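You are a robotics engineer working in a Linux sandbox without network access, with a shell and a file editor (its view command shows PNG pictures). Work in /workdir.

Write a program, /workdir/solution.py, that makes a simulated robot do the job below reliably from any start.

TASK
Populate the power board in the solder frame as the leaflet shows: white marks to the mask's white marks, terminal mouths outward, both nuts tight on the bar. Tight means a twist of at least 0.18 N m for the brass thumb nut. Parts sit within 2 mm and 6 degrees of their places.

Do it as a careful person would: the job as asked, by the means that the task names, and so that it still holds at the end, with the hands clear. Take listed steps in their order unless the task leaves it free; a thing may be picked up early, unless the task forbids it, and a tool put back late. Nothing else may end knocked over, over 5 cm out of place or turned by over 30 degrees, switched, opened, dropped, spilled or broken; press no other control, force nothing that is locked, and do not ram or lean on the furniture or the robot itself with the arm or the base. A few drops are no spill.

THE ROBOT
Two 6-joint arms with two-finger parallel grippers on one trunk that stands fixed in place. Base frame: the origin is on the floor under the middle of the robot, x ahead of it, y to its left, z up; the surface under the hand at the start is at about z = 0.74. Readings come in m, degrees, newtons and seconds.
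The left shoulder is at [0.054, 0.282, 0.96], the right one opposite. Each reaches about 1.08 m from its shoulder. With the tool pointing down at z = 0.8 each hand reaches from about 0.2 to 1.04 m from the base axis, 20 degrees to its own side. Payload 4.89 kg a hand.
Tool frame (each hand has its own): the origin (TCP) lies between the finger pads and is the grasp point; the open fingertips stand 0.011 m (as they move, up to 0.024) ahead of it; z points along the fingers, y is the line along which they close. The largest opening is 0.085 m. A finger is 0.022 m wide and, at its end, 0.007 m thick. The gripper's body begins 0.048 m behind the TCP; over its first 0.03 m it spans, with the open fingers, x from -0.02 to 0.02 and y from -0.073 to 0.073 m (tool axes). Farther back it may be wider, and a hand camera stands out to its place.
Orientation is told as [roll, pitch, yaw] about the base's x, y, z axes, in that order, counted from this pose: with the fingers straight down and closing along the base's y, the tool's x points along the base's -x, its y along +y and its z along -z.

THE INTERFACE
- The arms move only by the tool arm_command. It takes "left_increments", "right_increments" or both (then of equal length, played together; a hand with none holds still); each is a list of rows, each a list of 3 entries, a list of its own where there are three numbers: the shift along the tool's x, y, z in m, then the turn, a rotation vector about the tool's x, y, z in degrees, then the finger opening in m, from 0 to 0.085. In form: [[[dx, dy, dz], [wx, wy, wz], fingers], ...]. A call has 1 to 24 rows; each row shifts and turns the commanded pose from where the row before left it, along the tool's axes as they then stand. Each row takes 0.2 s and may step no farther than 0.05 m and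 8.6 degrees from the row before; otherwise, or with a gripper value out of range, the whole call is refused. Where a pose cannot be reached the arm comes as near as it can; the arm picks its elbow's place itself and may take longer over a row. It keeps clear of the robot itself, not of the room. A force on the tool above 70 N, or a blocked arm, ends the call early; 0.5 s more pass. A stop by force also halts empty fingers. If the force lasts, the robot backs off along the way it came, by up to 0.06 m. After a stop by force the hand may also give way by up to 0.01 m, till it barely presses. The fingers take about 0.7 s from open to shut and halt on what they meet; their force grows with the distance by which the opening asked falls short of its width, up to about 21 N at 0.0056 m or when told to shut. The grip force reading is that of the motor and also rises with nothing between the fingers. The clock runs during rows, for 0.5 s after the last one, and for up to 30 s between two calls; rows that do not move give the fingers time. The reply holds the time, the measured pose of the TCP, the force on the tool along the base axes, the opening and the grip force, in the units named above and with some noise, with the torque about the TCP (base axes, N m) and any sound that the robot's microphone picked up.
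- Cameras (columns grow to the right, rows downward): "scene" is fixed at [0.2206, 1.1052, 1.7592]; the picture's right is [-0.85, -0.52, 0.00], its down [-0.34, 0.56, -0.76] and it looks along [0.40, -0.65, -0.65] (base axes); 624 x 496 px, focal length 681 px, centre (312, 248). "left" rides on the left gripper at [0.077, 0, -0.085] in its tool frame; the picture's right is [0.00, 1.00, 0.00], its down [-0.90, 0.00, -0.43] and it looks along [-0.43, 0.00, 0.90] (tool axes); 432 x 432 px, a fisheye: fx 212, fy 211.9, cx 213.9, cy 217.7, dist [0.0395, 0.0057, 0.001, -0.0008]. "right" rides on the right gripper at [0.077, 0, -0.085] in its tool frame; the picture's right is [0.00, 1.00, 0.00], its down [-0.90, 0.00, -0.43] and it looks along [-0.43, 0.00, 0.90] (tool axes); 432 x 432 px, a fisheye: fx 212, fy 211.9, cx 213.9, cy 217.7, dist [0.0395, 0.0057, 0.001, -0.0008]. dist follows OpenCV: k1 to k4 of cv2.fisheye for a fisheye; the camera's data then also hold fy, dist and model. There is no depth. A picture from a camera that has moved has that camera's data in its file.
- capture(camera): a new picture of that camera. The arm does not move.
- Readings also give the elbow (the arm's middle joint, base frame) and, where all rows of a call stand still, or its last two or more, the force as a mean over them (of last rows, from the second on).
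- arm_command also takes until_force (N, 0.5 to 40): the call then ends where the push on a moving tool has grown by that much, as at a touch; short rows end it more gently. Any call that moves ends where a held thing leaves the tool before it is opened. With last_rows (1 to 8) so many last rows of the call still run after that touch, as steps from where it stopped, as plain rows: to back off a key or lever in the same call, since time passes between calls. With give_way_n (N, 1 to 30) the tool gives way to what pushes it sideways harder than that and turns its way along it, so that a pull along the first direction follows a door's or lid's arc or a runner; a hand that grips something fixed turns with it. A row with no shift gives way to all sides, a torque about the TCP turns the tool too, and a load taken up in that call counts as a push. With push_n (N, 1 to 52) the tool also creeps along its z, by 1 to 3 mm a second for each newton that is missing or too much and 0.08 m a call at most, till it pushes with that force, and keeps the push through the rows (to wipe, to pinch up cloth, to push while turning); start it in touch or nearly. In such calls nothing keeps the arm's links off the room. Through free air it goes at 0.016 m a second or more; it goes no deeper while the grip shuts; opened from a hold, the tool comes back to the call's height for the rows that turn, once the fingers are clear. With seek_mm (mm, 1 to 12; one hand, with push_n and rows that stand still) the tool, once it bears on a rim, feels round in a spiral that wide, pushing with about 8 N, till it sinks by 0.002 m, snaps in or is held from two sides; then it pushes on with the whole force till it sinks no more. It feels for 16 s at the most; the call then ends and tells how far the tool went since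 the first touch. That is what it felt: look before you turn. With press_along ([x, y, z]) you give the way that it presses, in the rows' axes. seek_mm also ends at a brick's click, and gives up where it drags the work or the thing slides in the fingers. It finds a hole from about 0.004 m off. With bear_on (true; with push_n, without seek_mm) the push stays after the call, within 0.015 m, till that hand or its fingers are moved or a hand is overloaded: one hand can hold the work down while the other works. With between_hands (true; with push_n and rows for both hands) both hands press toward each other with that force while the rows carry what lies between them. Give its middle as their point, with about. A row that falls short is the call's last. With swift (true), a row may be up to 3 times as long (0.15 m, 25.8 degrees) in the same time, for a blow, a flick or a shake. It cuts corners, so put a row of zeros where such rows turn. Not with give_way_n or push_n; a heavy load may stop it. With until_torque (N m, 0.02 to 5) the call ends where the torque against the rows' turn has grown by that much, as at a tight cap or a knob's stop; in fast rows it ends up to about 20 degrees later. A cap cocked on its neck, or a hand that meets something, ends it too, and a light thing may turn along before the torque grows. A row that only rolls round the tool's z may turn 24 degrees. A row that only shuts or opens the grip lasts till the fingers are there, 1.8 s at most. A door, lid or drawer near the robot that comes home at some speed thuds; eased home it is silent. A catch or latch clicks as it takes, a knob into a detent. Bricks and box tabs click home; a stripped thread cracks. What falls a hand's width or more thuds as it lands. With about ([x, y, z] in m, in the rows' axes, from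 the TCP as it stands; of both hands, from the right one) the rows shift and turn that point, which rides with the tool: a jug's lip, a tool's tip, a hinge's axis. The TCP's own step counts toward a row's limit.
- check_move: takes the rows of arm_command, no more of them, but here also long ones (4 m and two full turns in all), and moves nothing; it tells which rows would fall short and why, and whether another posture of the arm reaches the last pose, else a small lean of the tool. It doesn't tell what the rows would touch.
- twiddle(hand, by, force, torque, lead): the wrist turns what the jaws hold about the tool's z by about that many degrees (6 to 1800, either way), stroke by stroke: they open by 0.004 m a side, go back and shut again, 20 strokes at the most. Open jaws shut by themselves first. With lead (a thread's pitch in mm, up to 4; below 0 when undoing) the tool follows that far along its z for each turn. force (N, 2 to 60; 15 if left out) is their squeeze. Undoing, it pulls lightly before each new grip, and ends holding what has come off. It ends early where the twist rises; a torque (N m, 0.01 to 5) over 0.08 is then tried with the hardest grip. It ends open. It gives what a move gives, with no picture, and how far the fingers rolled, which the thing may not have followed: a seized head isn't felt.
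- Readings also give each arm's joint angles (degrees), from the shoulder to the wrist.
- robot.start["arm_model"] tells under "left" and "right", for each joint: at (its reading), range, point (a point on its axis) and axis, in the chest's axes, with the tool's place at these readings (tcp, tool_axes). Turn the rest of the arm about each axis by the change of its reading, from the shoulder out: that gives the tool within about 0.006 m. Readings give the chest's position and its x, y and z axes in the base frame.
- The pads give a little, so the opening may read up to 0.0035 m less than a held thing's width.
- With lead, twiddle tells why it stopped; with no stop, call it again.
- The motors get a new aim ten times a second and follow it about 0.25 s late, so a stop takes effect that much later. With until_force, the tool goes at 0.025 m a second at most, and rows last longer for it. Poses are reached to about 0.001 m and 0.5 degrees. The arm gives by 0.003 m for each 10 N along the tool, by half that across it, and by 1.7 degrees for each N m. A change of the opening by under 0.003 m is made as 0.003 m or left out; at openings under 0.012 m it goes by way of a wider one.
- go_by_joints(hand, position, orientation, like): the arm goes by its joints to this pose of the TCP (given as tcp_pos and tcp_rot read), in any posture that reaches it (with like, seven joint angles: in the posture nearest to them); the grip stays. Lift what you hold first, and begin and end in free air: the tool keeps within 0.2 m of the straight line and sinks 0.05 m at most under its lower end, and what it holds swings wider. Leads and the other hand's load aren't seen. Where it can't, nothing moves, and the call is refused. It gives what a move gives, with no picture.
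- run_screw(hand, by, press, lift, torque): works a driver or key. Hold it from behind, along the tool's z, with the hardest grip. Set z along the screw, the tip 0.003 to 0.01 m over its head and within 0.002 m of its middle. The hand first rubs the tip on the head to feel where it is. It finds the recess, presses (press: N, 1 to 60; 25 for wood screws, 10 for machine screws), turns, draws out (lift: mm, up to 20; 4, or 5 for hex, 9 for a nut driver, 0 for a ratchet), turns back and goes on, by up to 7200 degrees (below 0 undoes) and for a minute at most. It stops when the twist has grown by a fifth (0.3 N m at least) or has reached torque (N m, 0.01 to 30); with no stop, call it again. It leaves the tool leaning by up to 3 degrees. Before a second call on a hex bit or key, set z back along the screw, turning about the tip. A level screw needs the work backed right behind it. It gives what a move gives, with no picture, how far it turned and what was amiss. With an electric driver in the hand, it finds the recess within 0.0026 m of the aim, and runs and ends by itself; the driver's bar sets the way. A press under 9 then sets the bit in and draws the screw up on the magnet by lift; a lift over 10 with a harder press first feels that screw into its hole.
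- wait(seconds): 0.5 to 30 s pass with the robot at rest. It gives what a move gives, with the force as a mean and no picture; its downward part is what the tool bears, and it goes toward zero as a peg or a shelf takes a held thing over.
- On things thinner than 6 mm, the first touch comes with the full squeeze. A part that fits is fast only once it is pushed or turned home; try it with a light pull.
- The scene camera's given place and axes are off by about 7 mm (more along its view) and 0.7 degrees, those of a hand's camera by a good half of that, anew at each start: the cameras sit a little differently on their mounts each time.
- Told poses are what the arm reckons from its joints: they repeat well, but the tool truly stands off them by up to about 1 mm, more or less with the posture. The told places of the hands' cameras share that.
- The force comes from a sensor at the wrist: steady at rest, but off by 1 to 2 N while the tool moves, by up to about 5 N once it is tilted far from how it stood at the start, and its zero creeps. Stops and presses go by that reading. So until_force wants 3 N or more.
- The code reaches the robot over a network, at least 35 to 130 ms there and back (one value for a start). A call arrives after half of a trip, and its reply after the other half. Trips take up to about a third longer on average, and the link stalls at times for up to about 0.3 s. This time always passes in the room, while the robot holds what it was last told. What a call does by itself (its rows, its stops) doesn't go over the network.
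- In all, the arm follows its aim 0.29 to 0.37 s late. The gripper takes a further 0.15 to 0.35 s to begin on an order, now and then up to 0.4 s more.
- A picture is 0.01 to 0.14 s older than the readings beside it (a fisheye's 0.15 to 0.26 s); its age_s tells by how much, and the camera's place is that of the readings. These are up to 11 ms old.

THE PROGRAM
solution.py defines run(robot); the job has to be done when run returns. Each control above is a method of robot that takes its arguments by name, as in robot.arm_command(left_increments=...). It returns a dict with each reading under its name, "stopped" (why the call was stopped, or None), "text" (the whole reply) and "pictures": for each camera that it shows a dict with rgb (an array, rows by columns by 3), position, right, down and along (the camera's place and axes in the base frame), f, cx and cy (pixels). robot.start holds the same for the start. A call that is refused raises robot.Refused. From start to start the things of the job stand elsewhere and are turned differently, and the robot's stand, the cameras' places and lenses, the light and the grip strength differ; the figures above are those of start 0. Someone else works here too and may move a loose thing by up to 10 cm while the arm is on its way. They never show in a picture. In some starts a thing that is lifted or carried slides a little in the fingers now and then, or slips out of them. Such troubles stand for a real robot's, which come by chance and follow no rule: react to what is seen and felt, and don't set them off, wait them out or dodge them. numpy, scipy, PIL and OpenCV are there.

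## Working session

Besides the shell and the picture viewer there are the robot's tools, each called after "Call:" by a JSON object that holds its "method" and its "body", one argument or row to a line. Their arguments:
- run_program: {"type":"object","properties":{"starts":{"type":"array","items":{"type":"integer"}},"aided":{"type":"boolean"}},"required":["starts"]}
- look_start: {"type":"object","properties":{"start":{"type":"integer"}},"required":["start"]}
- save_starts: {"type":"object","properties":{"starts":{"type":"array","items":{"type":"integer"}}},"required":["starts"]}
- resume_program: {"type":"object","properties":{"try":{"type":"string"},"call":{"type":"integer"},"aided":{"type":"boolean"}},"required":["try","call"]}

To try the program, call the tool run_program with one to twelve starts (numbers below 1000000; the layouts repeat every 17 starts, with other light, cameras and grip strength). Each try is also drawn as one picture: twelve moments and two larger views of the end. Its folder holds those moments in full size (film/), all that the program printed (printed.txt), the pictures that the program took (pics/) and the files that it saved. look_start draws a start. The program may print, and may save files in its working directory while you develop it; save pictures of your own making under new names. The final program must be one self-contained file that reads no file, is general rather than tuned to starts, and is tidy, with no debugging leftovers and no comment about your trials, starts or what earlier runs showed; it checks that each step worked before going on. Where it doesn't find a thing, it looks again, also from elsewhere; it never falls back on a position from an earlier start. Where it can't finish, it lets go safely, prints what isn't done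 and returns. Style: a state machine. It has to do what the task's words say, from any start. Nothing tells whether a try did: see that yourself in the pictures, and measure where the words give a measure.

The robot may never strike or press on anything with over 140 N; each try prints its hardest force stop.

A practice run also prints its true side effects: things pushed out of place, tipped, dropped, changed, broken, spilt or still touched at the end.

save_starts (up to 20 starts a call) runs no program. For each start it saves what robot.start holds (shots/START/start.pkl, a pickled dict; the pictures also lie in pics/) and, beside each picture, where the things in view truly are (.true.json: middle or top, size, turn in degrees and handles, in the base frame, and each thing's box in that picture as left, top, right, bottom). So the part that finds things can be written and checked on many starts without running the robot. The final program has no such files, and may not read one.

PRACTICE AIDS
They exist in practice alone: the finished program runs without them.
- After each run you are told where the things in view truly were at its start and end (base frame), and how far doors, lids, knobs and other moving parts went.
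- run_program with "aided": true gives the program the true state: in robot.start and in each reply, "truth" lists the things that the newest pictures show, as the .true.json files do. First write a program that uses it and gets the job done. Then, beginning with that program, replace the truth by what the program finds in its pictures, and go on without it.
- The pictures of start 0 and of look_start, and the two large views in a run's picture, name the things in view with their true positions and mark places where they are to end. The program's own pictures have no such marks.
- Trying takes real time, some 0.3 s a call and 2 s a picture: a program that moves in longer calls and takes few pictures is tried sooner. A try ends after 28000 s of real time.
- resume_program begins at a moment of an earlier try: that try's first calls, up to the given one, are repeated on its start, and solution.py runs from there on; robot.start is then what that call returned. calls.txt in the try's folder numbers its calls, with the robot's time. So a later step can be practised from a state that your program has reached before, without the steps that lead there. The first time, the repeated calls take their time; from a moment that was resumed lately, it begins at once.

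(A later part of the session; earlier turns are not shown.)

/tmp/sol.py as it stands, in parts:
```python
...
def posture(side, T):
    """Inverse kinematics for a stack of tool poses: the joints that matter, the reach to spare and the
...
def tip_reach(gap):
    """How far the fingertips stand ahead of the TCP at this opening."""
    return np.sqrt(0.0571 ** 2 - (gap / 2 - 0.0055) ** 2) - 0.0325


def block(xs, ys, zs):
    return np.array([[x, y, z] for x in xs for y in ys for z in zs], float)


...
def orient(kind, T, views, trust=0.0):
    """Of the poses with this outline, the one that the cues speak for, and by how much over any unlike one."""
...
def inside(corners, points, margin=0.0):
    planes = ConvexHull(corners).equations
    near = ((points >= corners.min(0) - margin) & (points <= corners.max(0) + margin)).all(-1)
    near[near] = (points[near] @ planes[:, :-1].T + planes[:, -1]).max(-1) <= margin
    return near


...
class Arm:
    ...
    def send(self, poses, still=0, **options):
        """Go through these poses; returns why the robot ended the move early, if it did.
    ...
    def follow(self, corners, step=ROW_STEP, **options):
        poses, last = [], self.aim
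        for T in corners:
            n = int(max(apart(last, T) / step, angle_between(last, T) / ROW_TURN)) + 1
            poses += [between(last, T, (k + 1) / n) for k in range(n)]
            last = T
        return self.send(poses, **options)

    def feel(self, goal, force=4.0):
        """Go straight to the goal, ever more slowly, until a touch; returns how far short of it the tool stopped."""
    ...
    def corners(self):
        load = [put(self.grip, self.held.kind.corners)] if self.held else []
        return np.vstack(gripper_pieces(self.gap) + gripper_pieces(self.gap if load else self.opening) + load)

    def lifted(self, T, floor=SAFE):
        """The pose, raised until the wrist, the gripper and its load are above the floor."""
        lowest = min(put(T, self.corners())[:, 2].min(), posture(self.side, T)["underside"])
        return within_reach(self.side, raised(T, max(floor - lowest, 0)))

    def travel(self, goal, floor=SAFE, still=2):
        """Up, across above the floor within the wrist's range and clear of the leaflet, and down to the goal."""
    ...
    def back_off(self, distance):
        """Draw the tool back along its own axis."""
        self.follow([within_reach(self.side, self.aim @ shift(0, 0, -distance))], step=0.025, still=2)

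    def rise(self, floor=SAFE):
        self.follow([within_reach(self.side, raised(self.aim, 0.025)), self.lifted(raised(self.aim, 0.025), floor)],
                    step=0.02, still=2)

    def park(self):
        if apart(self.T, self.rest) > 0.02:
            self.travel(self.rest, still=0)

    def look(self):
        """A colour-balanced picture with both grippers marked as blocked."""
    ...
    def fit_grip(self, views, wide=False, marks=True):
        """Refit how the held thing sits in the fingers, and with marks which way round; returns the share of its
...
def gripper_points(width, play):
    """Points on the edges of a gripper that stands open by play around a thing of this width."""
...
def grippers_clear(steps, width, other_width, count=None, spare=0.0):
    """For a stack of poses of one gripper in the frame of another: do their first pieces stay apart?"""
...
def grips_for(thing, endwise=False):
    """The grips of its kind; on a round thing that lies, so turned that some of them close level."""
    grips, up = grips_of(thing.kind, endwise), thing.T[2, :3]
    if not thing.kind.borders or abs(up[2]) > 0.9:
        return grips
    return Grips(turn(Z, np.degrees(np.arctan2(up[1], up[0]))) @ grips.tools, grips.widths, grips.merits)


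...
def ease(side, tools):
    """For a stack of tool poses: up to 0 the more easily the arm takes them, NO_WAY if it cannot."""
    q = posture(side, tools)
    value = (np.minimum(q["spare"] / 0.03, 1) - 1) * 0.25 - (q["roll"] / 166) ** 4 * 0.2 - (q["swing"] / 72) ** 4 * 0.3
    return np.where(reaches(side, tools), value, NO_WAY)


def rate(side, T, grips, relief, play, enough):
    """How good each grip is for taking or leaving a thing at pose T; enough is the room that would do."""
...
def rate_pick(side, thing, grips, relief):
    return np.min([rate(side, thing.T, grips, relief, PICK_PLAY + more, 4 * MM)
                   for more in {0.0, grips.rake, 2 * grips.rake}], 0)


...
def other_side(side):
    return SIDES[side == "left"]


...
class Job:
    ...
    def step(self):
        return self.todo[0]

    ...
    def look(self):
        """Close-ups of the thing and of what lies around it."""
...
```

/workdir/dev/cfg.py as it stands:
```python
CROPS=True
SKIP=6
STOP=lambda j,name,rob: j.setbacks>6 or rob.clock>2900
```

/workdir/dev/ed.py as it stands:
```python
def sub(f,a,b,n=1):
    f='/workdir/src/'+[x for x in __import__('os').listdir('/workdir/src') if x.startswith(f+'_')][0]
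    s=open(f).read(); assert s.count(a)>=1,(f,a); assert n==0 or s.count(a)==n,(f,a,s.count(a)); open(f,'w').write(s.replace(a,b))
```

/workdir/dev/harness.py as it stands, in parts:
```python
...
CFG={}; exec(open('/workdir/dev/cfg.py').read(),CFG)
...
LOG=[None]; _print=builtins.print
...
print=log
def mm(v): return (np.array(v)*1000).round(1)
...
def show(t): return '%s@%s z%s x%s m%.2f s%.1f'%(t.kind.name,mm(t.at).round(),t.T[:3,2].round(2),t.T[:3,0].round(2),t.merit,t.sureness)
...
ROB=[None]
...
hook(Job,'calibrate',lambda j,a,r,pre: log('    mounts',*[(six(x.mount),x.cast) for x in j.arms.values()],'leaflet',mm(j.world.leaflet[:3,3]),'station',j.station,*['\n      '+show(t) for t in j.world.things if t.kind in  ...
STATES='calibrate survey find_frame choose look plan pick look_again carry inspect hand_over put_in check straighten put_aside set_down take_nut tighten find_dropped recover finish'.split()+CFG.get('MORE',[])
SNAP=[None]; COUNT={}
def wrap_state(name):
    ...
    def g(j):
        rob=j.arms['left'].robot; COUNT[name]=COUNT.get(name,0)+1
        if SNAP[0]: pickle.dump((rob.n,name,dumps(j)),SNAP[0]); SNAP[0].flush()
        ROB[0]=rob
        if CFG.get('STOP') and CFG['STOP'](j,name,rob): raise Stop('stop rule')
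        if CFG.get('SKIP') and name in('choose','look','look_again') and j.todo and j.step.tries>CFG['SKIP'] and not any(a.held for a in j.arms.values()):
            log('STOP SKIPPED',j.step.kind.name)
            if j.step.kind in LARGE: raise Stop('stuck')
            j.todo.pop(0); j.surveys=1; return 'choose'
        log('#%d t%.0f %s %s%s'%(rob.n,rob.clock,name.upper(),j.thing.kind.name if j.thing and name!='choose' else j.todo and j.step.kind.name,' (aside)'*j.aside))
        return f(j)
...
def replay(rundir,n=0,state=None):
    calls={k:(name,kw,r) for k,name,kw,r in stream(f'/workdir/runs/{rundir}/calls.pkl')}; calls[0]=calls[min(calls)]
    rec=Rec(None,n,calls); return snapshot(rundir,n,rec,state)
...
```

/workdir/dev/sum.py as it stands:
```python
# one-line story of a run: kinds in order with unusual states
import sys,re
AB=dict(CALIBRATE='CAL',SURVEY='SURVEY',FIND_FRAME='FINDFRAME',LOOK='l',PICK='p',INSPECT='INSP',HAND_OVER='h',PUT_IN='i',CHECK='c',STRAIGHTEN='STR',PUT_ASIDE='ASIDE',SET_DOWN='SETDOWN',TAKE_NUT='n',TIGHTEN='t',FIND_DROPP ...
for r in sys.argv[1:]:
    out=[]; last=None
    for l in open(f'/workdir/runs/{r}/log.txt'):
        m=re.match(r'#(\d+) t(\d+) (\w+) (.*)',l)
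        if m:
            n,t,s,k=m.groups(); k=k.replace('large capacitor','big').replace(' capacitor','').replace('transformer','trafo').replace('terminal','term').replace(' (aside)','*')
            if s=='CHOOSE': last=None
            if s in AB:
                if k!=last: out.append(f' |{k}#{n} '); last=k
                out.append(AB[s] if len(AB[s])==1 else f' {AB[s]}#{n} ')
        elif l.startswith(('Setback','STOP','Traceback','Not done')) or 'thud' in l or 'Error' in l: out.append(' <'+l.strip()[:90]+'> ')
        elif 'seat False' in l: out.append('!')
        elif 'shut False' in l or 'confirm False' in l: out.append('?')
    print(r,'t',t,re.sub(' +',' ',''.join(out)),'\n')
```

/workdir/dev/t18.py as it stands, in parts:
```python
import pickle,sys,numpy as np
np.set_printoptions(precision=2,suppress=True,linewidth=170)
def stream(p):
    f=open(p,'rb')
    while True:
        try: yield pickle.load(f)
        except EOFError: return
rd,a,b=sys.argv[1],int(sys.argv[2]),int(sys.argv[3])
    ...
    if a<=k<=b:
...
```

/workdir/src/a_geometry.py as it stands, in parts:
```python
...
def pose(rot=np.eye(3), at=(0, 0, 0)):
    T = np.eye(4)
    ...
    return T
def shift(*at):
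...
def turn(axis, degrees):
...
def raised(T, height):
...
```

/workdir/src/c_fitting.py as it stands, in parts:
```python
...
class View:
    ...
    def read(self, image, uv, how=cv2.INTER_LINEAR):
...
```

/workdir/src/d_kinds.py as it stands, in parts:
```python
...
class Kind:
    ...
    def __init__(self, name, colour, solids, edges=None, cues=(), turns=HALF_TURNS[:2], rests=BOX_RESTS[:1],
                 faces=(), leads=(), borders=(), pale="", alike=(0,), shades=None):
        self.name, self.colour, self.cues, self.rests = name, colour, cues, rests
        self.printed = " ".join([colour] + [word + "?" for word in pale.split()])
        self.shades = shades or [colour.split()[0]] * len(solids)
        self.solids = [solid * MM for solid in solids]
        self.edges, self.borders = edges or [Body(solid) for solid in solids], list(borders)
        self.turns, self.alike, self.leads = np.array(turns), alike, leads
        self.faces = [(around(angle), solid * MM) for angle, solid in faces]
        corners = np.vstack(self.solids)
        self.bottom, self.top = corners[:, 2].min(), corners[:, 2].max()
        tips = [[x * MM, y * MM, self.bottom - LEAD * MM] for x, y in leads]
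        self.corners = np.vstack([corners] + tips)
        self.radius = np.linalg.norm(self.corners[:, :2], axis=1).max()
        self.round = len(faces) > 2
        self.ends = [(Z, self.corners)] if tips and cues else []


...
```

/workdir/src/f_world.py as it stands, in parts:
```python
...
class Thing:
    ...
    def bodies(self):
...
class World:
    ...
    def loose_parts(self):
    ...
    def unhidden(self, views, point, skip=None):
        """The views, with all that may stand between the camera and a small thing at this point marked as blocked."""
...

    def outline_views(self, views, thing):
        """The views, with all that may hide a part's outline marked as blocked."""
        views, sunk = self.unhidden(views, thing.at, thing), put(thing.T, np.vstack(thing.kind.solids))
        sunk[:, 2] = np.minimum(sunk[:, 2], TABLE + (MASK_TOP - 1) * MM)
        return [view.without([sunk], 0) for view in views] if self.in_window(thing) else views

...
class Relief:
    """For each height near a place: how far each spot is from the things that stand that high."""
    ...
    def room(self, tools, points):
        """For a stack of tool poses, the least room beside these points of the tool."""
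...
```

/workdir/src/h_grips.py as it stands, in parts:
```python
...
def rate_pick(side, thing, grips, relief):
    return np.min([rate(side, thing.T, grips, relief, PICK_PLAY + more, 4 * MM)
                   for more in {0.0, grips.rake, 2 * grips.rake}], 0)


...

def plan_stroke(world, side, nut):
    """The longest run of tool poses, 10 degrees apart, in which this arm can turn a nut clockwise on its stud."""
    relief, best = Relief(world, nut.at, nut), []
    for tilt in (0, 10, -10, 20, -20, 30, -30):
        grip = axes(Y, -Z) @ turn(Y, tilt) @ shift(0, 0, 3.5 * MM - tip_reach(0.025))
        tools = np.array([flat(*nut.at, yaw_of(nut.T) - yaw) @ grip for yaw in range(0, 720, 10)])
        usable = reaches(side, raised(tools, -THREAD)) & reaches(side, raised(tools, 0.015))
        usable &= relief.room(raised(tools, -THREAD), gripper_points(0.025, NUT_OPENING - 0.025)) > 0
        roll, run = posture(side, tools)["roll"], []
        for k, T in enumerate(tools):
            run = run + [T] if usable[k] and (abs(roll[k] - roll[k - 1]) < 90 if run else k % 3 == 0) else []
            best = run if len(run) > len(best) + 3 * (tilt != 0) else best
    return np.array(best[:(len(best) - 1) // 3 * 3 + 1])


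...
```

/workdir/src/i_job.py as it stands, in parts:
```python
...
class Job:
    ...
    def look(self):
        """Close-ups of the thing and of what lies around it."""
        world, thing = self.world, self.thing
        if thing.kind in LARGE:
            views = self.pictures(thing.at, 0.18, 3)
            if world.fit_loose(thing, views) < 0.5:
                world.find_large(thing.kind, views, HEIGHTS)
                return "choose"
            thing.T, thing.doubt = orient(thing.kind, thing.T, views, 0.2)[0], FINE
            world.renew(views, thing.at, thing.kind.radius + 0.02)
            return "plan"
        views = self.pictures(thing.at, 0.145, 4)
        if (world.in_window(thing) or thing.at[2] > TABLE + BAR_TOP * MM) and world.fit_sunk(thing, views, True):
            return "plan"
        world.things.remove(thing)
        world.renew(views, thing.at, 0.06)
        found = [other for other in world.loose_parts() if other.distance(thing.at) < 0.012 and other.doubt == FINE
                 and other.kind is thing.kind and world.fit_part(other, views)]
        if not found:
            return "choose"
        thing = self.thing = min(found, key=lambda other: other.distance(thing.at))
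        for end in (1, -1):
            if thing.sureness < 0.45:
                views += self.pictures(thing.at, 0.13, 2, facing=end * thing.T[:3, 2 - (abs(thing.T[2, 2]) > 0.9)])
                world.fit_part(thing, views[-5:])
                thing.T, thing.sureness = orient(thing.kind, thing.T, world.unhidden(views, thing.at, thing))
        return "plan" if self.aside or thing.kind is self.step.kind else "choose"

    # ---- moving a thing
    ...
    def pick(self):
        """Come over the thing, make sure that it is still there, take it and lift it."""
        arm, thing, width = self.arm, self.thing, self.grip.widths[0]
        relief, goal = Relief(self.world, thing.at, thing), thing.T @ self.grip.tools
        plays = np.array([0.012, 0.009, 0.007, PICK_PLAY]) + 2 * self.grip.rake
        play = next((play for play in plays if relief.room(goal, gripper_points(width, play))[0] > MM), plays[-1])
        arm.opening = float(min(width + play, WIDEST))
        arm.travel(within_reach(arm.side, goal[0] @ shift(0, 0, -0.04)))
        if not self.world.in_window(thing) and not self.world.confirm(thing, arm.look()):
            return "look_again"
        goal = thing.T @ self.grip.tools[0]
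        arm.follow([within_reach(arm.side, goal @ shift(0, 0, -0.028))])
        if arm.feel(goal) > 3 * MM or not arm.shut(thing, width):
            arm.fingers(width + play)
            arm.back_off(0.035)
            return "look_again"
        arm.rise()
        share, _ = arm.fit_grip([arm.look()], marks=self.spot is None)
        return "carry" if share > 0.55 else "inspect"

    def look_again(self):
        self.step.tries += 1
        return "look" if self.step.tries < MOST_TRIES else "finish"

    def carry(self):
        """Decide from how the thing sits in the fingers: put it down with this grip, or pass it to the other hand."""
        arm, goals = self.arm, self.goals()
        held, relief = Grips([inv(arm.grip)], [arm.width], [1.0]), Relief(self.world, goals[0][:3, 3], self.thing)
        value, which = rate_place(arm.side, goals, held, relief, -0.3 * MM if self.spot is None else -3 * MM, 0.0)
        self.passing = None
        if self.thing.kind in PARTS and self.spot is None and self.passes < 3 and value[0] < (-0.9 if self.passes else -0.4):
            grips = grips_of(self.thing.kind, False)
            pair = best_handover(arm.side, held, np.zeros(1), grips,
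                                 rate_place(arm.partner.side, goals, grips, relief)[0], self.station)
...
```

```bash
cd /workdir; python3 dev/sum.py 023_start4 023_start7 | cut -c1-1500; grep -n "PICK\|PUT_ASIDE" runs/023_start4/log.txt | tr '\n' ';' | cut -c1-1200; echo; grep -n "PICK\|PUT_ASIDE" runs/023_start7/log.txt | tr '\n' ';'| cut -c1-1200
```

```text
023_start4 t 1248  |board#0 CAL#0 |board#51 lpi <Setback in state put_in: the board slipped out> DROPPED#65 |board#72 lpic |mask#93 lpic |choke#123 lpic |big#148 lp ASIDE#164 lphic STR#215 c |big#227 lphic STR#284 c |film#296 lphic |film#340 lphic |trafo#380 lp ASIDE#396 lpic |purple#425 lphiclpic STR#516 c STR#528 c |purple#540 lp ASIDE#565 <Setback in state put_aside: the spot is not free> RECOVER#571 SETDOWN#572 ASIDE#572 <Setback in state put_aside: the spot is not free> RECOVER#578 SETDOWN#579 ASIDE#579 <Setback in state put_aside: the spot is not free> RECOVER#585 SETDOWN#586 ASIDE#586 <Setback in state put_aside: the spot is not free> RECOVER#592 SETDOWN#593 ASIDE#593 <Setback in state put_aside: the spot is not free> RECOVER#599 SETDOWN#600 ASIDE#600 <Setback in state put_aside: the spot is not free> <STOP stop rule>  

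023_start7 t 1199  |board#0 CAL#0 |board#51 lpiclpiclp?lpic |mask#133 lpic |choke#154 lp INSP#169 hi INSP#193 i INSP#203 ic |big#220 lphic |big#268 lphic |film#312 lphic |film#356 l |film#364 l |film#372 l |film#380 l |film#388 l |film#396 l <STOP SKIPPED film capacitor> |trafo#404 lpic |purple#428 lph INSP#465 h INSP#483 h INSP#502 SETDOWN#510 ASIDE#510 <Setback in state put_aside: the spot is not free> RECOVER#516 SETDOWN#517 ASIDE#517 <Setback in state put_aside: the spot is not free> RECOVER#523 SETDOWN#524 ASIDE#524 <Setback in state put_aside: the spot is not free> RECOVER#530 SETDOWN#531 ASIDE#531 <Setback in state put_aside: the spot is not free> RECOVER#537 SETDOWN#538 ASIDE#538 <Setback in state put_aside: the spot is not free> RECOVER#544 SETDOWN#545 ASIDE#545 <Setback in state put_aside: the spot is not free> RECOVER#551 SETDOWN#552 ASIDE#552 <Setback in state put_aside: the spot is not free> <STOP stop rule>  

39:#57 t129 PICK board;70:#79 t185 PICK board;90:#100 t236 PICK mask;114:#134 t321 PICK choke;135:#156 t360 PICK large capacitor;141:#164 t387 PUT_ASIDE large capacitor;150:#180 t427 PICK large capacitor;185:#244 t553 PICK large capacitor;225:#305 t665 PICK film capacitor;256:#349 t751 PICK film capacitor;284:#388 t821 PICK transformer;290:#396 t844 PUT_ASIDE transformer;299:#410 t873 PICK transformer;321:#438 t938 PICK purple capacitor;351:#484 t1023 PICK purple capacitor;398:#558 t1161 PICK purple capacitor;404:#565 t1174 PUT_ASIDE purple capacitor;414:#572 t1188 PUT_ASIDE purple capacitor;424:#579 t1204 PUT_ASIDE purple capacitor;434:#586 t1218 PUT_ASIDE purple capacitor;444:#593 t1234 PUT_ASIDE purple capacitor;454:#600 t1248 PUT_ASIDE purple capacitor;

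47:#57 t131 PICK board;74:#84 t194 PICK board;100:#111 t248 PICK board;112:#119 t269 PICK board;132:#140 t315 PICK mask;152:#162 t360 PICK choke;194:#234 t526 PICK large capacitor;224:#277 t610 PICK large capacitor;251:#321 t701 PICK film capacitor;302:#413 t889 PICK transformer;322:#447 t976 PICK purple capacitor;350:#510 t1112 PUT_ASIDE purple capacitor;360:#517 t1126 PUT_ASIDE purple capacitor;370:#524 t1140 PUT_ASIDE purple capacitor;380:#531 t1154 PUT_ASIDE purple capacitor;390:#538 t1169 PUT_ASIDE purple capacitor;400:#545 t1182 PUT_ASIDE purple capacitor;410:#552 t1199 PUT_ASIDE purple capacitor;
```

```bash
cd /workdir; python3 dev/t18.py 023_start7 448 466; python3 dev/t18.py 023_start4 560 572; sed -n 385,413p runs/023_start4/log.txt | cut -c1-170
```

```text
448 24 g30 [ 657.1 -277.6  822. ] [  0.3 -29.2  12.7] F [-0.9  0.1  0.5] M [-0.09 -0.12 -0.02] 30.4 
449 3 g30 [ 660.  -278.   825.7] [  0.  -29.6  12.8] F [-1.1 -0.2  0.8] M [-0.07 -0.11  0.  ] 30.4 
451 1 g30 [ 666.  -277.7  815.2] [  0.  -29.6  12.9] F [-1.1  0.2  0.6] M [-0.09 -0.14 -0.02] 30.4 
452 11 g30 [ 679.6 -274.5  790.8] [  0.1 -29.6  13.3] F [-0.6  0.   1.2] M [-0.08 -0.04  0.01] 30.4 
453 2 g0 [ 679.6 -274.6  790.9] [  0.  -29.6  13.3] F [-0.6 -0.1  1.5] M [-0.1  -0.05 -0.02] 18.0 
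454 6 g0 [ 679.8 -274.4  851.3] [  0.  -29.5  13.4] F [-1.  -0.4 -1.4] M [-0.07 -0.07  0.02] 18.0 
456 19 g0 [684.5  22.6 844.7] [ 56.6  43.6 115.6] F [ 1.6 -1.6  0.4] M [ 0.    0.13 -0.31] 18.0 
458 18 g26 [600.7 -92.1 885.9] [ 56.7  43.3 -64.1] F [-0.3 -3.  -2. ] M [ 0.36 -0.13  0.24] 26.0 
459 4 g26 [636.2 -51.2 861.1] [ 57.5  43.4 -63.8] F [-0.4 -3.5 -2.6] M [ 0.42 -0.2   0.26] 26.0 
461 1 g26 [644.2 -41.2 853. ] [ 55.9  46.4 -65.7] F [-5.1 -7.6 -1. ] M [ 0.33 -0.06  0.42] 26.4 
462 10 g26 [645.  -40.3 853. ] [ 55.9  46.3 -65.6] F [-0.9 -3.6 -2.3] M [ 0.36 -0.13  0.26] 26.0 S
463 2 g26 [645.8 -40.7 853.3] [ 55.9  46.4 -65.6] F [-1.  -3.9 -1.8] M [ 0.38 -0.12  0.28] 26.0 
464 7 g26 [ 586.5 -111.1  892. ] [ 56.1  46.4 -65.7] F [-0.3 -3.3 -1.9] M [ 0.34 -0.11  0.25] 26.0 
465 19 g26 [ 548.2 -480.7  999.1] [ 0.3  0.1 -0.2] F [ 0.5  0.2 -0.6] M [0.   0.11 0.02] 26.0 
561 1 g44 [998.   -1.6 786.5] [  0.8 -45.   -8.2] F [-0.2 -0.6  0.4] M [0.08 0.06 0.11] 43.2 
562 11 g44 [1017.7   -4.   766.6] [  1.1 -45.1  -8.1] F [-0.5 -0.2  0.1] M [ 0.03 -0.01  0.09] 43.2 
563 2 g0 [1017.7   -4.   766.5] [  1.1 -45.1  -8.1] F [-0.5 -0.3 -0.2] M [ 0.03 -0.03  0.09] 32.4 
564 7 g0 [1018.2   -4.2  837.9] [  1.1 -45.1  -8.1] F [-0.5 -0.5 -0.5] M [ 0.06 -0.06  0.08] 32.4 
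566 11 g0 [747.4   1.2 836.6] [  0.1 -45.  -67.2] F [ 1.5 -1.5  1.6] M [0.34 0.25 0.  ] 32.4 
568 1 g0 [749.   -0.6 830.9] [ -1.3 -44.8 -66.2] F [ 1.5 -1.6  1.7] M [0.35 0.26 0.  ] 32.4 
569 19 g0 [748.7  -0.8 770.4] [ -1.2 -44.9 -66.3] F [ 1.6 -1.7  2.2] M [0.32 0.22 0.03] 32.4 S
570 5 g0 [748.7  -0.3 770. ] [ -1.4 -44.7 -66.5] F [ 1.4 -1.3  2.1] M [0.25 0.2  0.03] 32.4 S
571 7 g0 [748.7  -0.5 836.5] [ -1.3 -44.6 -66.6] F [ 1.5 -1.2  0.8] M [ 0.24  0.22 -0.03] 32.4 
572 5 g0 [748.7  -0.9 861.5] [ -1.3 -44.6 -66.6] F [ 1.3 -1.6  0.8] M [0.29 0.21 0.  ] 32.4 
    TRUE purple capacitor [ 0.7 -0.  -2.9] yaw-goal -5.5 tilt 0
#528 t1098 STRAIGHTEN purple capacitor
    feel short 0.0
    shut True gap 18.0 width 18.0 F [ 1.1 -0.6  0.7]
#534 t1112 CHECK purple capacitor
    fit_large mask 3 0.74 [-0.2 -0.   1.1] yaw 0.00
    sits 3 0.3mm 2.1deg [ 0.  -0.8 -1.9] [ 0.3 -0.1  1.2] s0.66
    TRUE purple capacitor [-0.1  0.1 -2.5] yaw-goal -0.5 tilt 0
#540 t1119 CHOOSE purple capacitor
#540 t1119 LOOK purple capacitor
    identify purple [1034.   -6.] purple capacitor@[1029.   -8.  749.] z[-0.11 -0.99 -0.  ] x[ 0.99 -0.11 -0.  ] m1.51 s0.1
#558 t1161 PLAN purple capacitor
    plan left tilt 45 w [31.5] merit [1.23] spot [750.  -10.  749.2]
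#558 t1161 PICK purple capacitor
    confirm True [ 0.3 -0.4 -0.1]
    feel short -0.1
    shut True gap 32.4 width 31.5 F [-0.5 -0.3 -0.2]
    fit_grip left 1 share 0.64 move [-0.5  0.1 -0.4] [-0.7  0.2  0.7] off [0. 0. 0.] gap 32.4
#565 t1174 CARRY purple capacitor
#565 t1174 PUT_ASIDE purple capacitor
    fit_grip left 1 share 0.80 move [ 1.3 -0.  -2. ] [-0.7 -0.6  0.4] off [0. 0. 0.] gap 32.4
    #569 left {'until_force': 3.0} F[1.6, -1.7, 2.2] row 17 (left hand): the force on the tool changed by as much as was asked; the commanded pose now lies on the row's l
    feel short 7.8 3.0
    #570 left {'until_force': 5.0} F[1.4, -1.3, 2.1] row 4 (left hand): the force on the tool changed by as much as was asked; the commanded pose now lies on the row's li
    feel short 7.4 5.0
Setback in state put_aside: the spot is not free
#571 t1186 RECOVER purple capacitor
#572 t1188 CARRY purple capacitor
#572 t1188 SET_DOWN purple capacitor
```

```bash
cd /workdir; cat dev/pic.py; grep -n "^def inside" -A8 src/c_fitting.py; python3 dev/pic.py 023_start7 442 444 450 455 457 460; cat /tmp/reg1.txt | grep -E "MISS|WRONG|ERR|choose" | cut -c1-220
```

```text
# raw pictures of a run: pic.py RUN call call ...
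import sys
exec(open('/workdir/dev/harness.py').read())
rd=sys.argv[1]; want=[int(a) for a in sys.argv[2:]]; ims=[]
caps=[(k,kw,r) for k,name,kw,r in stream(f'/workdir/runs/{rd}/calls.pkl') if name=='capture']
for w in want:
    k,kw,r=next(c for c in caps if c[0]>=w); im=cv2.imdecode(r['pictures'][kw['camera']]['rgb'],1).copy(); cv2.putText(im,str(k),(3,14),0,.5,(255,255,0),1); ims.append(im)
save('/workdir/v/a.png',tile(ims,3))
```

View /workdir/v/a.png

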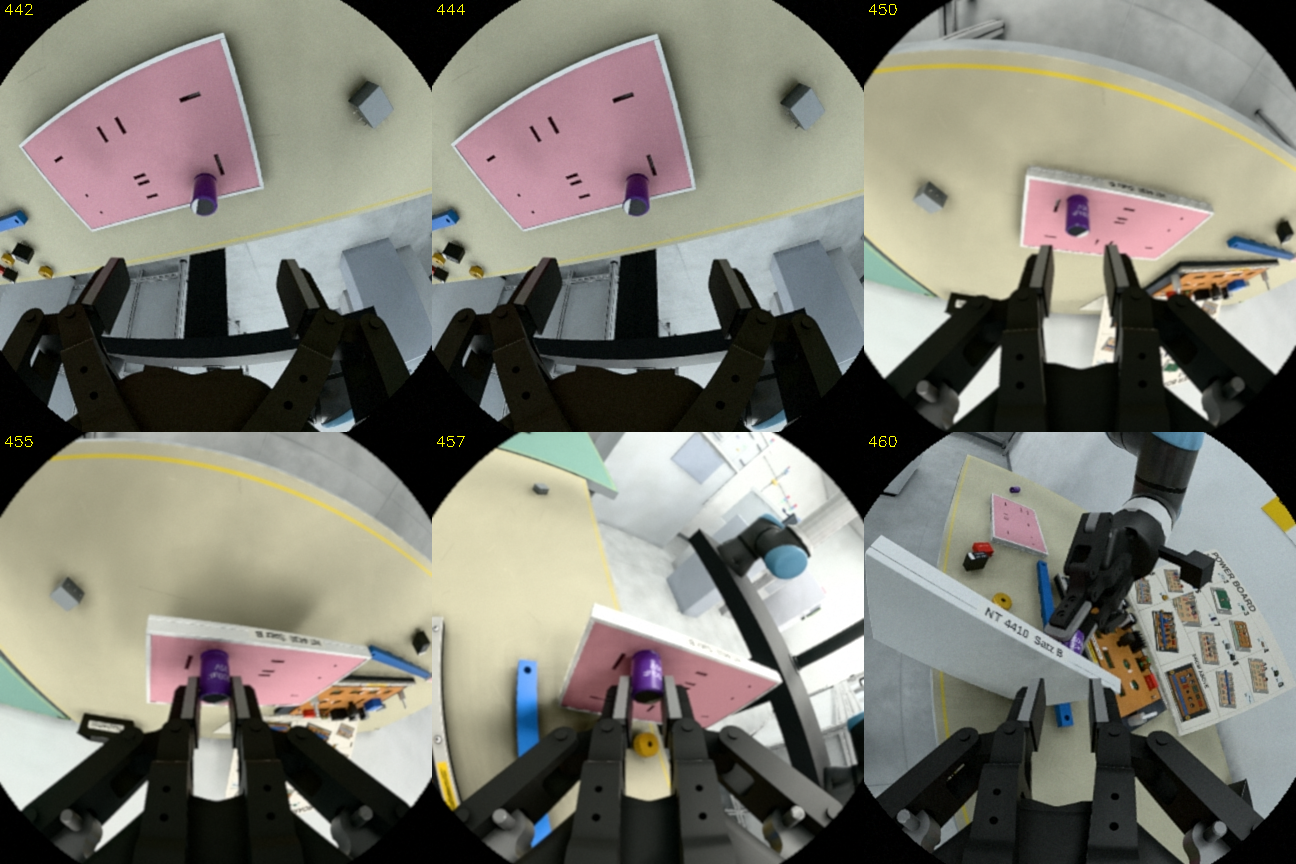

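```bash
cd /workdir; grep -n "def inside" -A8 src/*.py
```

```text
src/e_finding.py:112:def inside(corners, points, margin=0.0):
src/e_finding.py-113-    planes = ConvexHull(corners).equations
src/e_finding.py-114-    near = ((points >= corners.min(0) - margin) & (points <= corners.max(0) + margin)).all(-1)
src/e_finding.py-115-    near[near] = (points[near] @ planes[:, :-1].T + planes[:, -1]).max(-1) <= margin
src/e_finding.py-116-    return near
src/e_finding.py-117-
src/e_finding.py-118-
src/e_finding.py-119-VOXEL = 1.5 * MM
src/e_finding.py-120-
```

```bash
cd /workdir; cat dev/ed.py; python3 - <<'P'
exec(open('/workdir/dev/ed.py').read())
sub('d','''        self.corners = np.vstack([corners] + tips)
''','''        self.corners, self.tips = np.vstack([corners] + tips), np.reshape(tips, (-1, 3))
''')
sub('f','''    def outline_views(self, views, thing):''','''    def tray_of(self, thing):
        """The foam tray that a part's leads stick in, or None."""
        tips = put(thing.T, thing.kind.tips)
        tips = tips[tips[:, 2] > TABLE + 3 * MM]
        return next((tray for tray in self.all(FOAM) if inside(tray.bodies()[0], tips, 1.5 * MM).any()), None)

    def outline_views(self, views, thing):''')
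sub('h','''def plan_stroke(world, side, nut):''','''def plan_pin(world, side, thing, tool, width):
    """How this side's shut fingers hold down the tray of a part that the other hand's tool draws out:
    (value, tool pose), or None. The best place is that from which the tray is hardest to tip."""
    tray = world.tray_of(thing)
    half = FOAM.corners.max(0)
    spots = block(*(np.linspace(-1, 1, n) * (size - 0.012) for n, size in zip((14, 9), half)), [half[2]])
    part = put(inv(tray.T), thing.at)
    levers = np.min([(half[:2] + way * spots[:, :2]) / np.maximum(half[:2] + way * part[:2], MM) for way in (1, -1)], (0, 2))
    hands = np.array([turn(Z, yaw) @ turn(Y, tilt) @ pose(HAND_DOWN) @ turn(Z, roll) @ shift(0, 0, -tip_reach(0.0))
                      for yaw in range(0, 360, 20) for tilt in (20, 35, 50) for roll in (0, 90, 180, 270)])
    tools = np.array([shift(spot) for spot in put(tray.T, spots)])[:, None] @ hands
    wrists = [posture(arm, T)["centre"] for arm, T in ((side, tools), (other_side(side), tool))]
    apart_y = (wrists[0] - wrists[1])[..., 1] * (1 if side == "left" else -1)
    value = (2 * np.minimum(levers, 0.8)[:, None] + tools[..., 2, 2] ** 2 + np.where(apart_y > 0.2, 0, NO_WAY)
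             + np.minimum(ease(side, tools), ease(side, tools @ shift(0, 0, -0.08)))).ravel()
    best = np.argsort(-value)[:np.sum(value > NO_WAY / 2)]
    relief = Relief(world, tray.at, tray)
    for chunk in np.array_split(best, len(best) // 300 + 1):
        poses = tools.reshape(-1, 4, 4)[chunk]
        free = relief.room(poses, gripper_points(0.0, 0.0)) > 3 * MM
        for lift in (0.0, 0.03):
            free &= grippers_clear(inv(raised(tool, lift)) @ poses, width, 0.0, None, 0.008)
        if free.any():
            return value[chunk[free][0]], poses[free][0]
    return None


def plan_stroke(world, side, nut):''')
sub('i','''            return "look_again"
        arm.rise()
        share, _ = arm.fit_grip([arm.look()], marks=self.spot is None)
        return "carry" if share > 0.55 else "inspect"
''','''            return "look_again"
        return "draw_out" if self.world.tray_of(thing) else "lift"

    def draw_out(self):
        """Draw a part's leads out of the foam while the other hand holds the tray down."""
        arm, holder = self.arm, self.arm.partner
        _, pin = plan_pin(self.world, holder.side, self.thing, arm.T, arm.width)
        holder.opening = 0.0
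        holder.travel(holder.lifted(pin @ shift(0, 0, -0.08)), still=0)
        holder.follow([pin @ shift(0, 0, -0.02)])
        holder.feel(pin @ shift(0, 0, 0.004))
        holder.send([], still=5, push_n=20, press_along=(-holder.T[2, :3]).tolist(), bear_on=True)
        for k in range(10):
            arm.follow([raised(arm.aim, 0.0015)], still=1)
            print("    pull", k, arm.force, arm.torque, arm.T[2, 3], self.arms[holder.side].force)
        holder.back_off(0.08)
        holder.park()
        return "lift"

    def lift(self):
        self.arm.rise()
        share, _ = self.arm.fit_grip([self.arm.look()], marks=self.spot is None)
        return "carry" if share > 0.55 else "inspect"
''')
P
python3 - <<'P'
import re
s=open('/workdir/dev/harness.py').read()
s=s.replace("        ROB[0]=rob\n","        ROB[0]=rob\n        if name=='choose' and CFG.get('FIRST'): CFG['FIRST'](j,globals())\n")
s=s.replace("plan pick look_again","plan pick draw_out look_again")
open('/workdir/dev/harness.py','w').write(s)
P
cat > /tmp/t.py <<'P'
exec(open('/workdir/dev/harness.py').read()); LOG[0]=io.StringIO()
for rd,n in (('023_start7',447),('023_start11',409)):
    j=replay(rd,n,'pick'); w=j.world; t=j.thing
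    _print(rd,t.kind.name,w.tray_of(t) and w.tray_of(t).at, [x.kind.name for x in w.loose_parts() if w.tray_of(x)])
    for side in SIDES:
        g=grips_for(t); v=rate_pick(side,t,g,Relief(w,t.at,t)); k=np.argmax(v)
        t0=time.time(); r=plan_pin(w,other_side(side),t,t.T@g.tools[k],g.widths[k])
        _print(' picker',side,v[k].round(2),tilt(t.T@g.tools[k]),r and (r[0].round(2),mm(r[1][:3,3]),r[1][:3,2].round(2)),round(time.time()-t0,2))
P
python3 /tmp/t.py; cat /tmp/reg1.txt | cut -c1-200 | tail -70
```

```text
def sub(f,a,b,n=1):
    f='/workdir/src/'+[x for x in __import__('os').listdir('/workdir/src') if x.startswith(f+'_')][0]
    s=open(f).read(); assert s.count(a)>=1,(f,a); assert n==0 or s.count(a)==n,(f,a,s.count(a)); open(f,'w').write(s.replace(a,b))
023_start7 purple capacitor None []
bash: line 206: dev/vis.py: Permission deniedTraceback (most recent call last):
  File "/tmp/t.py", line 7, in <module>
    t0=time.time(); r=plan_pin(w,other_side(side),t,t.T@g.tools[k],g.widths[k])
                      ~~~~~~~~^^^^^^^^^^^^^^^^^^^^^^^^^^^^^^^^^^^^^^^^^^^^^^^^^
  File "/workdir/src/h_grips.py", line 331, in plan_pin
    part = put(inv(tray.T), thing.at)
                   ^^^^^^
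AttributeError: 'NoneType' object has no attribute 'T'
```

```bash
cd /workdir; (python3 dev/vis.py look 'cap|trans|choke|relay|term|nut' 023_start7 023_start8 023_start9 023_start10 023_start11 > /tmp/reg1.txt 2>&1 &) ; cat > /tmp/t.py <<'P'
exec(open('/workdir/dev/harness.py').read()); LOG[0]=io.StringIO()
for rd,n in (('023_start7',447),('023_start11',409)):
    j=replay(rd,n,'pick'); w=j.world; t=j.thing
    _print(show(t),put(t.T,t.kind.tips),[show(x) for x in w.all(FOAM)])
P
python3 /tmp/t.py; sed -n 119,227p src/e_finding.py
```

```text
purple capacitor@[ 684. -273.  766.] z[-0.01 -0.   -1.  ] x[-0.53 -0.85  0.01] m1.47 s0.1 [[ 0.686 -0.27   0.784]
 [ 0.682 -0.276  0.784]] ['foam@[720. 340. 741.] z[ 0. -0.  1.] x[-0.01  1.    0.  ] m1.00 s0.0', 'foam@[ 723. -229.  741.] z[0. 0. 1.] x[ 0.04  1.   -0.  ] m1.00 s0.0']
transformer@[771. 536. 763.] z[-0.13 -0.99 -0.01] x[ 0.02  0.01 -1.  ] m1.33 s0.1 [[0.763 0.556 0.773]
 [0.783 0.553 0.773]
 [0.764 0.556 0.756]
 [0.784 0.553 0.756]] ['foam@[ 728. -133.  742.] z[-0.   -0.01  1.  ] x[-0.11  0.99  0.01] m1.00 s0.0', 'foam@[720. 445. 740.] z[-0. -0.  1.] x[0.1 1.  0. ] m1.00 s0.0']
VOXEL = 1.5 * MM


@lru_cache
def postures_of(kind):
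    """The ways a part may lie or lean: rotations, leans, the origin's height, and voxels just in and outside it."""
    cloud = np.random.default_rng(0).uniform(-0.026, 0.026, (20000, 3))
    depth = [np.any([inside(solid, cloud, margin * MM) for solid in kind.solids], 0) for margin in (-3, -1, 2, 4)]
    tips = [(0, 0)] + [(lean, way) for lean in (14, 28) for way in range(0, 360, 60)]
    ways = [(turn(Z, yaw) @ turn(around(float(way)), lean) @ rest, lean) for rest in kind.rests
            for yaw in range(0, 1 if kind.round and abs(rest[2, 2]) > 0.99 else 180 if kind.cues else 360, 15)
            for lean, way in tips]
    probes = [np.array([np.round(put(R, points) / VOXEL) for R, _ in ways], np.int32)
              for points in (cloud[depth[1] & ~depth[0]][:70], cloud[depth[3] & ~depth[2]][:50])]
    heights = np.array([-put(R, np.vstack(kind.solids))[:, 2].min() for R, _ in ways])
    return [R for R, _ in ways], np.array([lean for _, lean in ways]), heights, *probes


class Fill:
    """How well a part, in each of its postures, fills the space near a point that has its colour in all views."""

    def __init__(self, kind, views, near, floor, ground):
        self.kind, self.views, self.floor, self.ground = kind, views, floor, ground
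        self.corner, shape = np.r_[near[:2] - 0.042, TABLE - 0.012], (58, 58, int((ground + 0.066) / VOXEL) + 2)
        voxels = (np.stack(np.indices(shape), -1) * VOXEL + self.corner).reshape(shape[0], -1, 3).astype(np.float32)
        total, seen, least = 0.0, 0.3, np.where(voxels[..., 2] < TABLE + floor, -1, 1)
        for view in views:
            uv = view.project(voxels)
            value, clear = view.read(view.map(kind.printed), uv), view.clear(uv)
            total, seen, least = total + value * clear, seen + clear, np.minimum(least, np.where(clear, value, 1))
        self.fill, self.spill = (total / seen).ravel().astype(np.float32), least.ravel().astype(np.float32)
        self.strides = np.array([shape[1] * shape[2], shape[2], 1], np.int32)
        self.area = block(*[range(20, 38, 2)] * 2, range(shape[2])).astype(np.int32)
        self.rotations, self.leans, self.heights, self.within, self.without = postures_of(kind)

    def best_place(self, k, cells, low, high):
        """The score and the pose at the best of these cells for posture k, its foot between two heights."""
        lift = self.corner[2] + cells[:, 2] * VOXEL - TABLE - self.heights[k]
        cells = cells[(lift > low - VOXEL / 2) & (lift <= high + VOXEL / 2)]
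        if not len(cells):
            return -9.0, np.eye(4)
        start = (cells @ self.strides)[:, None]
        score = (self.fill.take(start + self.within[k] @ self.strides, mode="clip").mean(1)
                 - 0.5 * self.spill.take(start + self.without[k] @ self.strides, mode="clip").mean(1))
        at = self.corner + cells[np.argmax(score)] * VOXEL
        at[2] = TABLE + self.heights[k] + low if low == high else at[2]
        return score.max() - 0.002 * self.leans[k], shift(at) @ self.rotations[k]

    def best_few(self, poses, shifts, count):
        """Of these poses, each with its best shift: the unlike ones whose outlines suit the pictures best."""
        scores = np.array([likeness(self.kind, T, self.views, shifts).mean(0) for T in poses])
        chosen = []
        for k in np.argsort(-scores.max(1)):
            T = shift(shifts[np.argmax(scores[k])]) @ poses[k]
            if len(chosen) < count and all(outline_gap(self.kind, T, other) > 0.0028 for other in chosen):
                chosen.append(T)
        return chosen

    def resting(self):
        """Rough poses at which the part lies flat on the floor or on the ground beside it, or stands on its leads."""
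        kind, floors = self.kind, (self.floor, self.ground)[:1 + (self.ground > self.floor + 0.004)]
        rests = list(product(floors, kind.rests)) + [(self.floor + LEAD * MM, kind.rests[0])] * (not kind.round)
        poses = [self.best_place(k, self.area, height, height)[1] for k in np.flatnonzero(self.leans == 0)
                 for height, rest in rests if np.allclose(self.rotations[k][2], rest[2])]
        return self.best_few(poses, block(*[range(-3, 4)] * 2, [0]) * VOXEL, 4)

    def leaning(self):
        """Rough poses at which the part may lean on something as high as the ground."""
        span = (-0.0015, self.ground + 0.006)
        T = max((self.best_place(k, self.area, *span) for k in np.flatnonzero(self.leans == 0)), key=itemgetter(0))[1]
        cells = (np.round((T[:3, 3] - self.corner) / VOXEL) + block(*[range(-3, 4)] * 3)).astype(np.int32)
        places = sorted((self.best_place(k, cells, *span) for k in range(len(self.leans))), key=itemgetter(0))
        return self.best_few([T for _, T in places[-60:]], block(*[range(-1, 2)] * 3) * VOXEL, 4)


def outline_gap(kind, A, B, ways=unit(np.random.default_rng(1).normal(size=(60, 3)))):
    """How far apart the surfaces of a part at two poses lie at most."""
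    a, b = ((put(T, np.vstack(kind.solids)) @ ways.T).max(0) for T in (A, B))
    return abs(a - b).max()


def likeness(kind, T, views, shifts=0 * Z):
    """For each view (and each shift of the part), from -1 to 1: does its colour fill its outline and end there?"""
    hull, marks = Body(np.vstack([edge.corners for edge in kind.edges]) / MM, step=2.0), []
    for view in views:
        points, _, outward = hull.edges(put(inv(T), view.eye))
        rings = np.stack([points * 0.3, points * 0.65, points - 1.5 * MM * outward, points + 2.2 * MM * outward])
        uv = view.project(put(T, rings) + shifts[..., None, None, :])
        value, clear = view.read(view.map(kind.printed), uv), view.clear(uv)
        marks.append(np.sum(value * clear * [[0.15], [0.2], [0.3], [-0.35]], (-2, -1))
                     / len(points) / np.maximum(clear.mean((-2, -1)), 0.5))
    return np.array(marks)


def locate_part(kind, views_at, near, floor, ground):
    """The best pose of a part of this kind near a point, and its merit (above 1 for a good fit).

    views_at(point) gives the views with all that may hide a thing at that point marked as blocked.
    """
    def fit(T, bonus, *freedom):
        views = views_at(T[:3, 3])
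        T, share = refine(kind, T, views, *freedom)
        return T, share + bonus + likeness(kind, T, views).mean()

    fill = Fill(kind, views_at(near + (ground - floor) * Z), near, floor, ground)
    fits = [fit(T, 0.1, (0.002, 0.002, 0.0002), (0.005, 0.005, 0.12)) for T in fill.resting()]
    if 0.6 < max(merit for _, merit in fits) < 1.65:
        fits += [fit(T, 0.0, 0.002, 0.12, (3, 2, 1.5)) for T in fill.leaning()]
    return max(fits, key=itemgetter(1))
```

```bash
cd /workdir; sed -n 1,111p src/e_finding.py
```

```text
# ---------------------------------------------------------------- finding things in pictures

CHART_CORNER, CHART_STEP, CHART_SHAPE = np.array([0.48, -0.72]), 0.002, (400, 780)
CHART_GRID = (np.stack(np.indices(CHART_SHAPE), -1) * CHART_STEP + CHART_CORNER).astype(np.float32)


def chart_points(height):
    return np.dstack([CHART_GRID, np.zeros(CHART_SHAPE, np.float32) + np.float32(TABLE + height)])


def chart_cells(points):
    """The (row, column) of the table chart under each point."""
    cells = np.round((np.asarray(points)[..., :2] - CHART_CORNER) / CHART_STEP).astype(int)
    return tuple(np.clip(cells[..., i], 0, CHART_SHAPE[i] - 1) for i in (0, 1))


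def chart(views, height, colour, flattest=0.55):
    """The evidence for a colour at some height over the table, from all views; steep views count most."""
    points = chart_points(height)
    total, weights = np.zeros(CHART_SHAPE, np.float32), np.full(CHART_SHAPE, 2e-3, np.float32)
    for view in views:
        near = np.argwhere(unit(view.eye - points[::4, ::4])[..., 2] > flattest) * 4
        if len(near):
            part = tuple(slice(near[:, i].min(), near[:, i].max() + 1) for i in (0, 1))
            uv = view.project(points[part])
            weight = view.clear(uv) * np.maximum(unit(view.eye - points[part])[..., 2] - flattest, 0) ** 2
            weights[part] += weight
            total[part] += weight * view.read(view.map(colour), uv)
    return total / weights


def paint(image, T, corners, value=1.0, margin=0.0):
    """Fill the outline of a convex body, seen from above, into a chart."""
    cells = ((put(T, corners)[:, :2] - CHART_CORNER) / CHART_STEP)[:, ::-1]
    rim = [np.round(cells[hull_order(cells)] * 8).astype(np.int32)]
    cv2.fillPoly(image, rim, value, shift=3)
    if margin:
        cv2.polylines(image, rim, True, value, int(2 * margin / CHART_STEP) + 1, shift=3)


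def disc(radius):
    return cv2.getStructuringElement(cv2.MORPH_ELLIPSE, (2 * int(round(radius / CHART_STEP)) + 1,) * 2)


def match_shape(evidence, filled, empty, yaws):
    """The level pose at which some solids best cover the evidence and others stay off it, and how well (up to 1)."""
    half = 2 * int(np.abs(np.vstack(empty)[:, :2]).max() / CHART_STEP * 0.72) + 1
    middle = CHART_CORNER + (half - 0.5) * CHART_STEP

    def coarse(image):
        return cv2.resize(image, None, fx=0.5, fy=0.5, interpolation=cv2.INTER_AREA)

    best, evidence = (None, -9.0), coarse(evidence)
    for yaw in yaws:
        shapes = np.zeros((2, 2 * half, 2 * half), np.float32)
        for shape, solids in zip(shapes, (filled, empty)):
            for solid in solids:
                paint(shape, flat(*middle, 0, yaw), solid)
        on, off = coarse(shapes[0]), coarse(np.maximum(shapes[1] - shapes[0], 0))
        score = cv2.filter2D(evidence, -1, 0.65 * on / on.sum() - 0.35 * off / off.sum(), borderType=cv2.BORDER_CONSTANT)
        cell = np.unravel_index(np.argmax(score), score.shape)
        if score[cell] > best[1]:
            best = (flat(*(CHART_CORNER + (2 * np.array(cell) + 0.5) * CHART_STEP), TABLE, yaw), score[cell])
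    return best


def match_flat(kind, evidence):
    """Where a large flat thing (its first solids) lies on a chart of its colour, but for a half turn."""
    wider = [solid + np.sign(solid - solid.mean(0)) * 0.012 for solid in kind.solids[:4]]
    T, score = match_shape(evidence, kind.solids[:4], wider, np.arange(0, 180, 3))
    return shift(0, 0, -kind.bottom) @ T, score


def nudged(T, x):
    """The pose, shifted and turned about its own origin by a small step along the outer axes."""
    return pose(twist(x)[:3, :3] @ T[:3, :3], T[:3, 3] + x[:3])


def refine(kind, T, views, play, lean, reaches_px=(4, 3, 2, 1.5)):
    """Fit a pose to the edges, free by about play (m) along and lean (rad) about the base's axes."""
    spread = np.r_[np.broadcast_to(play, 3), np.broadcast_to(lean, 3)]
    x, share = fit_outline(views, kind.edges, lambda x, k: nudged(T, x), spread, reaches_px)
    return nudged(T, x), share


def orient(kind, T, views, trust=0.0):
    """Of the poses with this outline, the one that the cues speak for, and by how much over any unlike one."""
    if not kind.cues:
        return T, 9.0
    poses = T @ kind.turns
    alike = np.array([turn(Z, yaw)[:3, :3] for yaw in kind.alike])

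    def nearness(P):
        traces = np.einsum("kij,nij->kn", P[:3, :3] @ alike, poses[:, :3, :3]).max(0)
        return np.maximum(1 - np.arccos(np.clip((traces - 1) / 2, -1, 1)) / 0.7, 0)

    votes = sum(cue.judge(views, poses) for cue in kind.cues) + trust * nearness(T) - 1e-3 * (np.arange(len(poses)) > 0)
    best = poses[np.argmax(votes)]
    lead = votes.max() - votes[nearness(best) == 0].max()
    if kind.borders:
        yaws = np.arange(-28, 28.5)
        best, turns = T if trust and angle_between(best, T) < 32 else best, np.array([turn(Z, yaw) for yaw in yaws])
        contrast = sum(border.contrast(view, poses) for view in views
                       for poses in [refine(kind, best, [view], 0.15 * MM, 1e-4, (2, 1.5))[0] @ turns]
                       for border in kind.borders)
        best = best @ turns[np.argmax(np.convolve(contrast, [0.25, 0.5, 0.25], "same") - 0.08 * (yaws / 12) ** 2)]
    return best, lead
```

```bash
cd /workdir; python3 - <<'P'
exec(open('/workdir/dev/ed.py').read())
sub('f','''        """The foam tray that a part's leads stick in, or None."""
        tips = put(thing.T, thing.kind.tips)
''','''        """The foam tray that a part's leads may stick in, or None."""
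        tips = np.vstack([put(T, thing.kind.tips) for T in thing.T @ thing.kind.turns])
''')
sub('h','''    return np.min([rate(side, thing.T, grips, relief, PICK_PLAY + more, 4 * MM)
                   for more in {0.0, grips.rake, 2 * grips.rake}], 0)
''','''    """How good each grip is for taking a thing. Over a tray, the inner side is left free for the other hand."""
    value = np.min([rate(side, thing.T, grips, relief, PICK_PLAY + more, 4 * MM)
                    for more in {0.0, grips.rake, 2 * grips.rake}], 0)
    if relief.world.tray_of(thing):
        outward = 1 if side == "left" else -1
        value[((thing.T @ grips.tools)[:, 1, 2] * outward > 0.2) | (thing.at[1] * outward < -0.05)] = NO_WAY
    return value
''')
sub('i','''        return "plan" if self.aside or thing.kind is self.step.kind else "choose"
''','''        if thing.sureness < 0.45 and world.tray_of(thing):
            standing = max(thing.T @ thing.kind.turns, key=lambda T: T[2, 2] + 0.1 * T[:3, 0] @ thing.T[:3, 0])
            thing.T = orient(thing.kind, standing, world.unhidden(views, thing.at, thing), 0.3)[0]
        return "plan" if self.aside or thing.kind is self.step.kind else "choose"
''')
P
cat > /tmp/t.py <<'P'
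exec(open('/workdir/dev/harness.py').read()); LOG[0]=io.StringIO()
for rd,n in (('023_start7',447),('023_start11',409)):
    j=replay(rd,n,'pick'); w=j.world; t=j.thing
    _print(rd,t.kind.name,w.tray_of(t) and w.tray_of(t).at, [x.kind.name for x in w.loose_parts() if w.tray_of(x)])
    for side in SIDES:
        g=grips_for(t); v=rate_pick(side,t,g,Relief(w,t.at,t)); k=np.argmax(v)
        t0=time.time(); r=plan_pin(w,other_side(side),t,t.T@g.tools[k],g.widths[k])
        _print(' picker',side,v[k].round(2),tilt(t.T@g.tools[k]),r and (r[0].round(2),mm(r[1][:3,3]),r[1][:3,2].round(2)),round(time.time()-t0,2))
P
python3 /tmp/t.py
```

```text
023_start7 purple capacitor [ 0.723 -0.229  0.741] ['purple capacitor']
 picker left -99.0 0 (np.float64(0.84), array([ 711.6, -324. ,  768. ]), array([-0.13,  0.75, -0.64])) 0.4
 picker right 1.35 0 (np.float64(1.63), array([ 737.2, -198. ,  771.9]), array([-0.1 , -0.56, -0.82])) 0.66
023_start11 transformer [0.72  0.445 0.74 ] ['transformer']
 picker left 1.31 1 (np.float64(1.14), array([687.6, 405.7, 770.9]), array([ 0.29,  0.5 , -0.82])) 0.43
 picker right -99.0 90 None 0.26
```

```bash
cd /workdir; cat > dev/cfg.py <<'P'
CROPS=True
SKIP=3
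import numpy as np
SP=np.array([[0.797,-0.224],[0.684,-0.273],[0.771,0.534],[0.688,-0.196]])
def FIRST(j,G):
    if len(j.todo)>8:
        t=min(j.world.loose_parts(),key=lambda t:np.linalg.norm(SP-t.at[:2],axis=1).min()+1*(t.at[2]<0.757))
        j.todo=[s for s in j.todo if s.kind is t.kind][:1]; t.merit=3
STOP=lambda j,name,rob: j.setbacks>2 or name in('carry','inspect')
P
cat solution.py; cat /tmp/reg1.txt | grep -cE "."; grep -E "MISS|WRONG|ERR|choose" /tmp/reg1.txt | cut -c1-220
```

```text
exec(open('/workdir/dev/harness.py').read())
0
```

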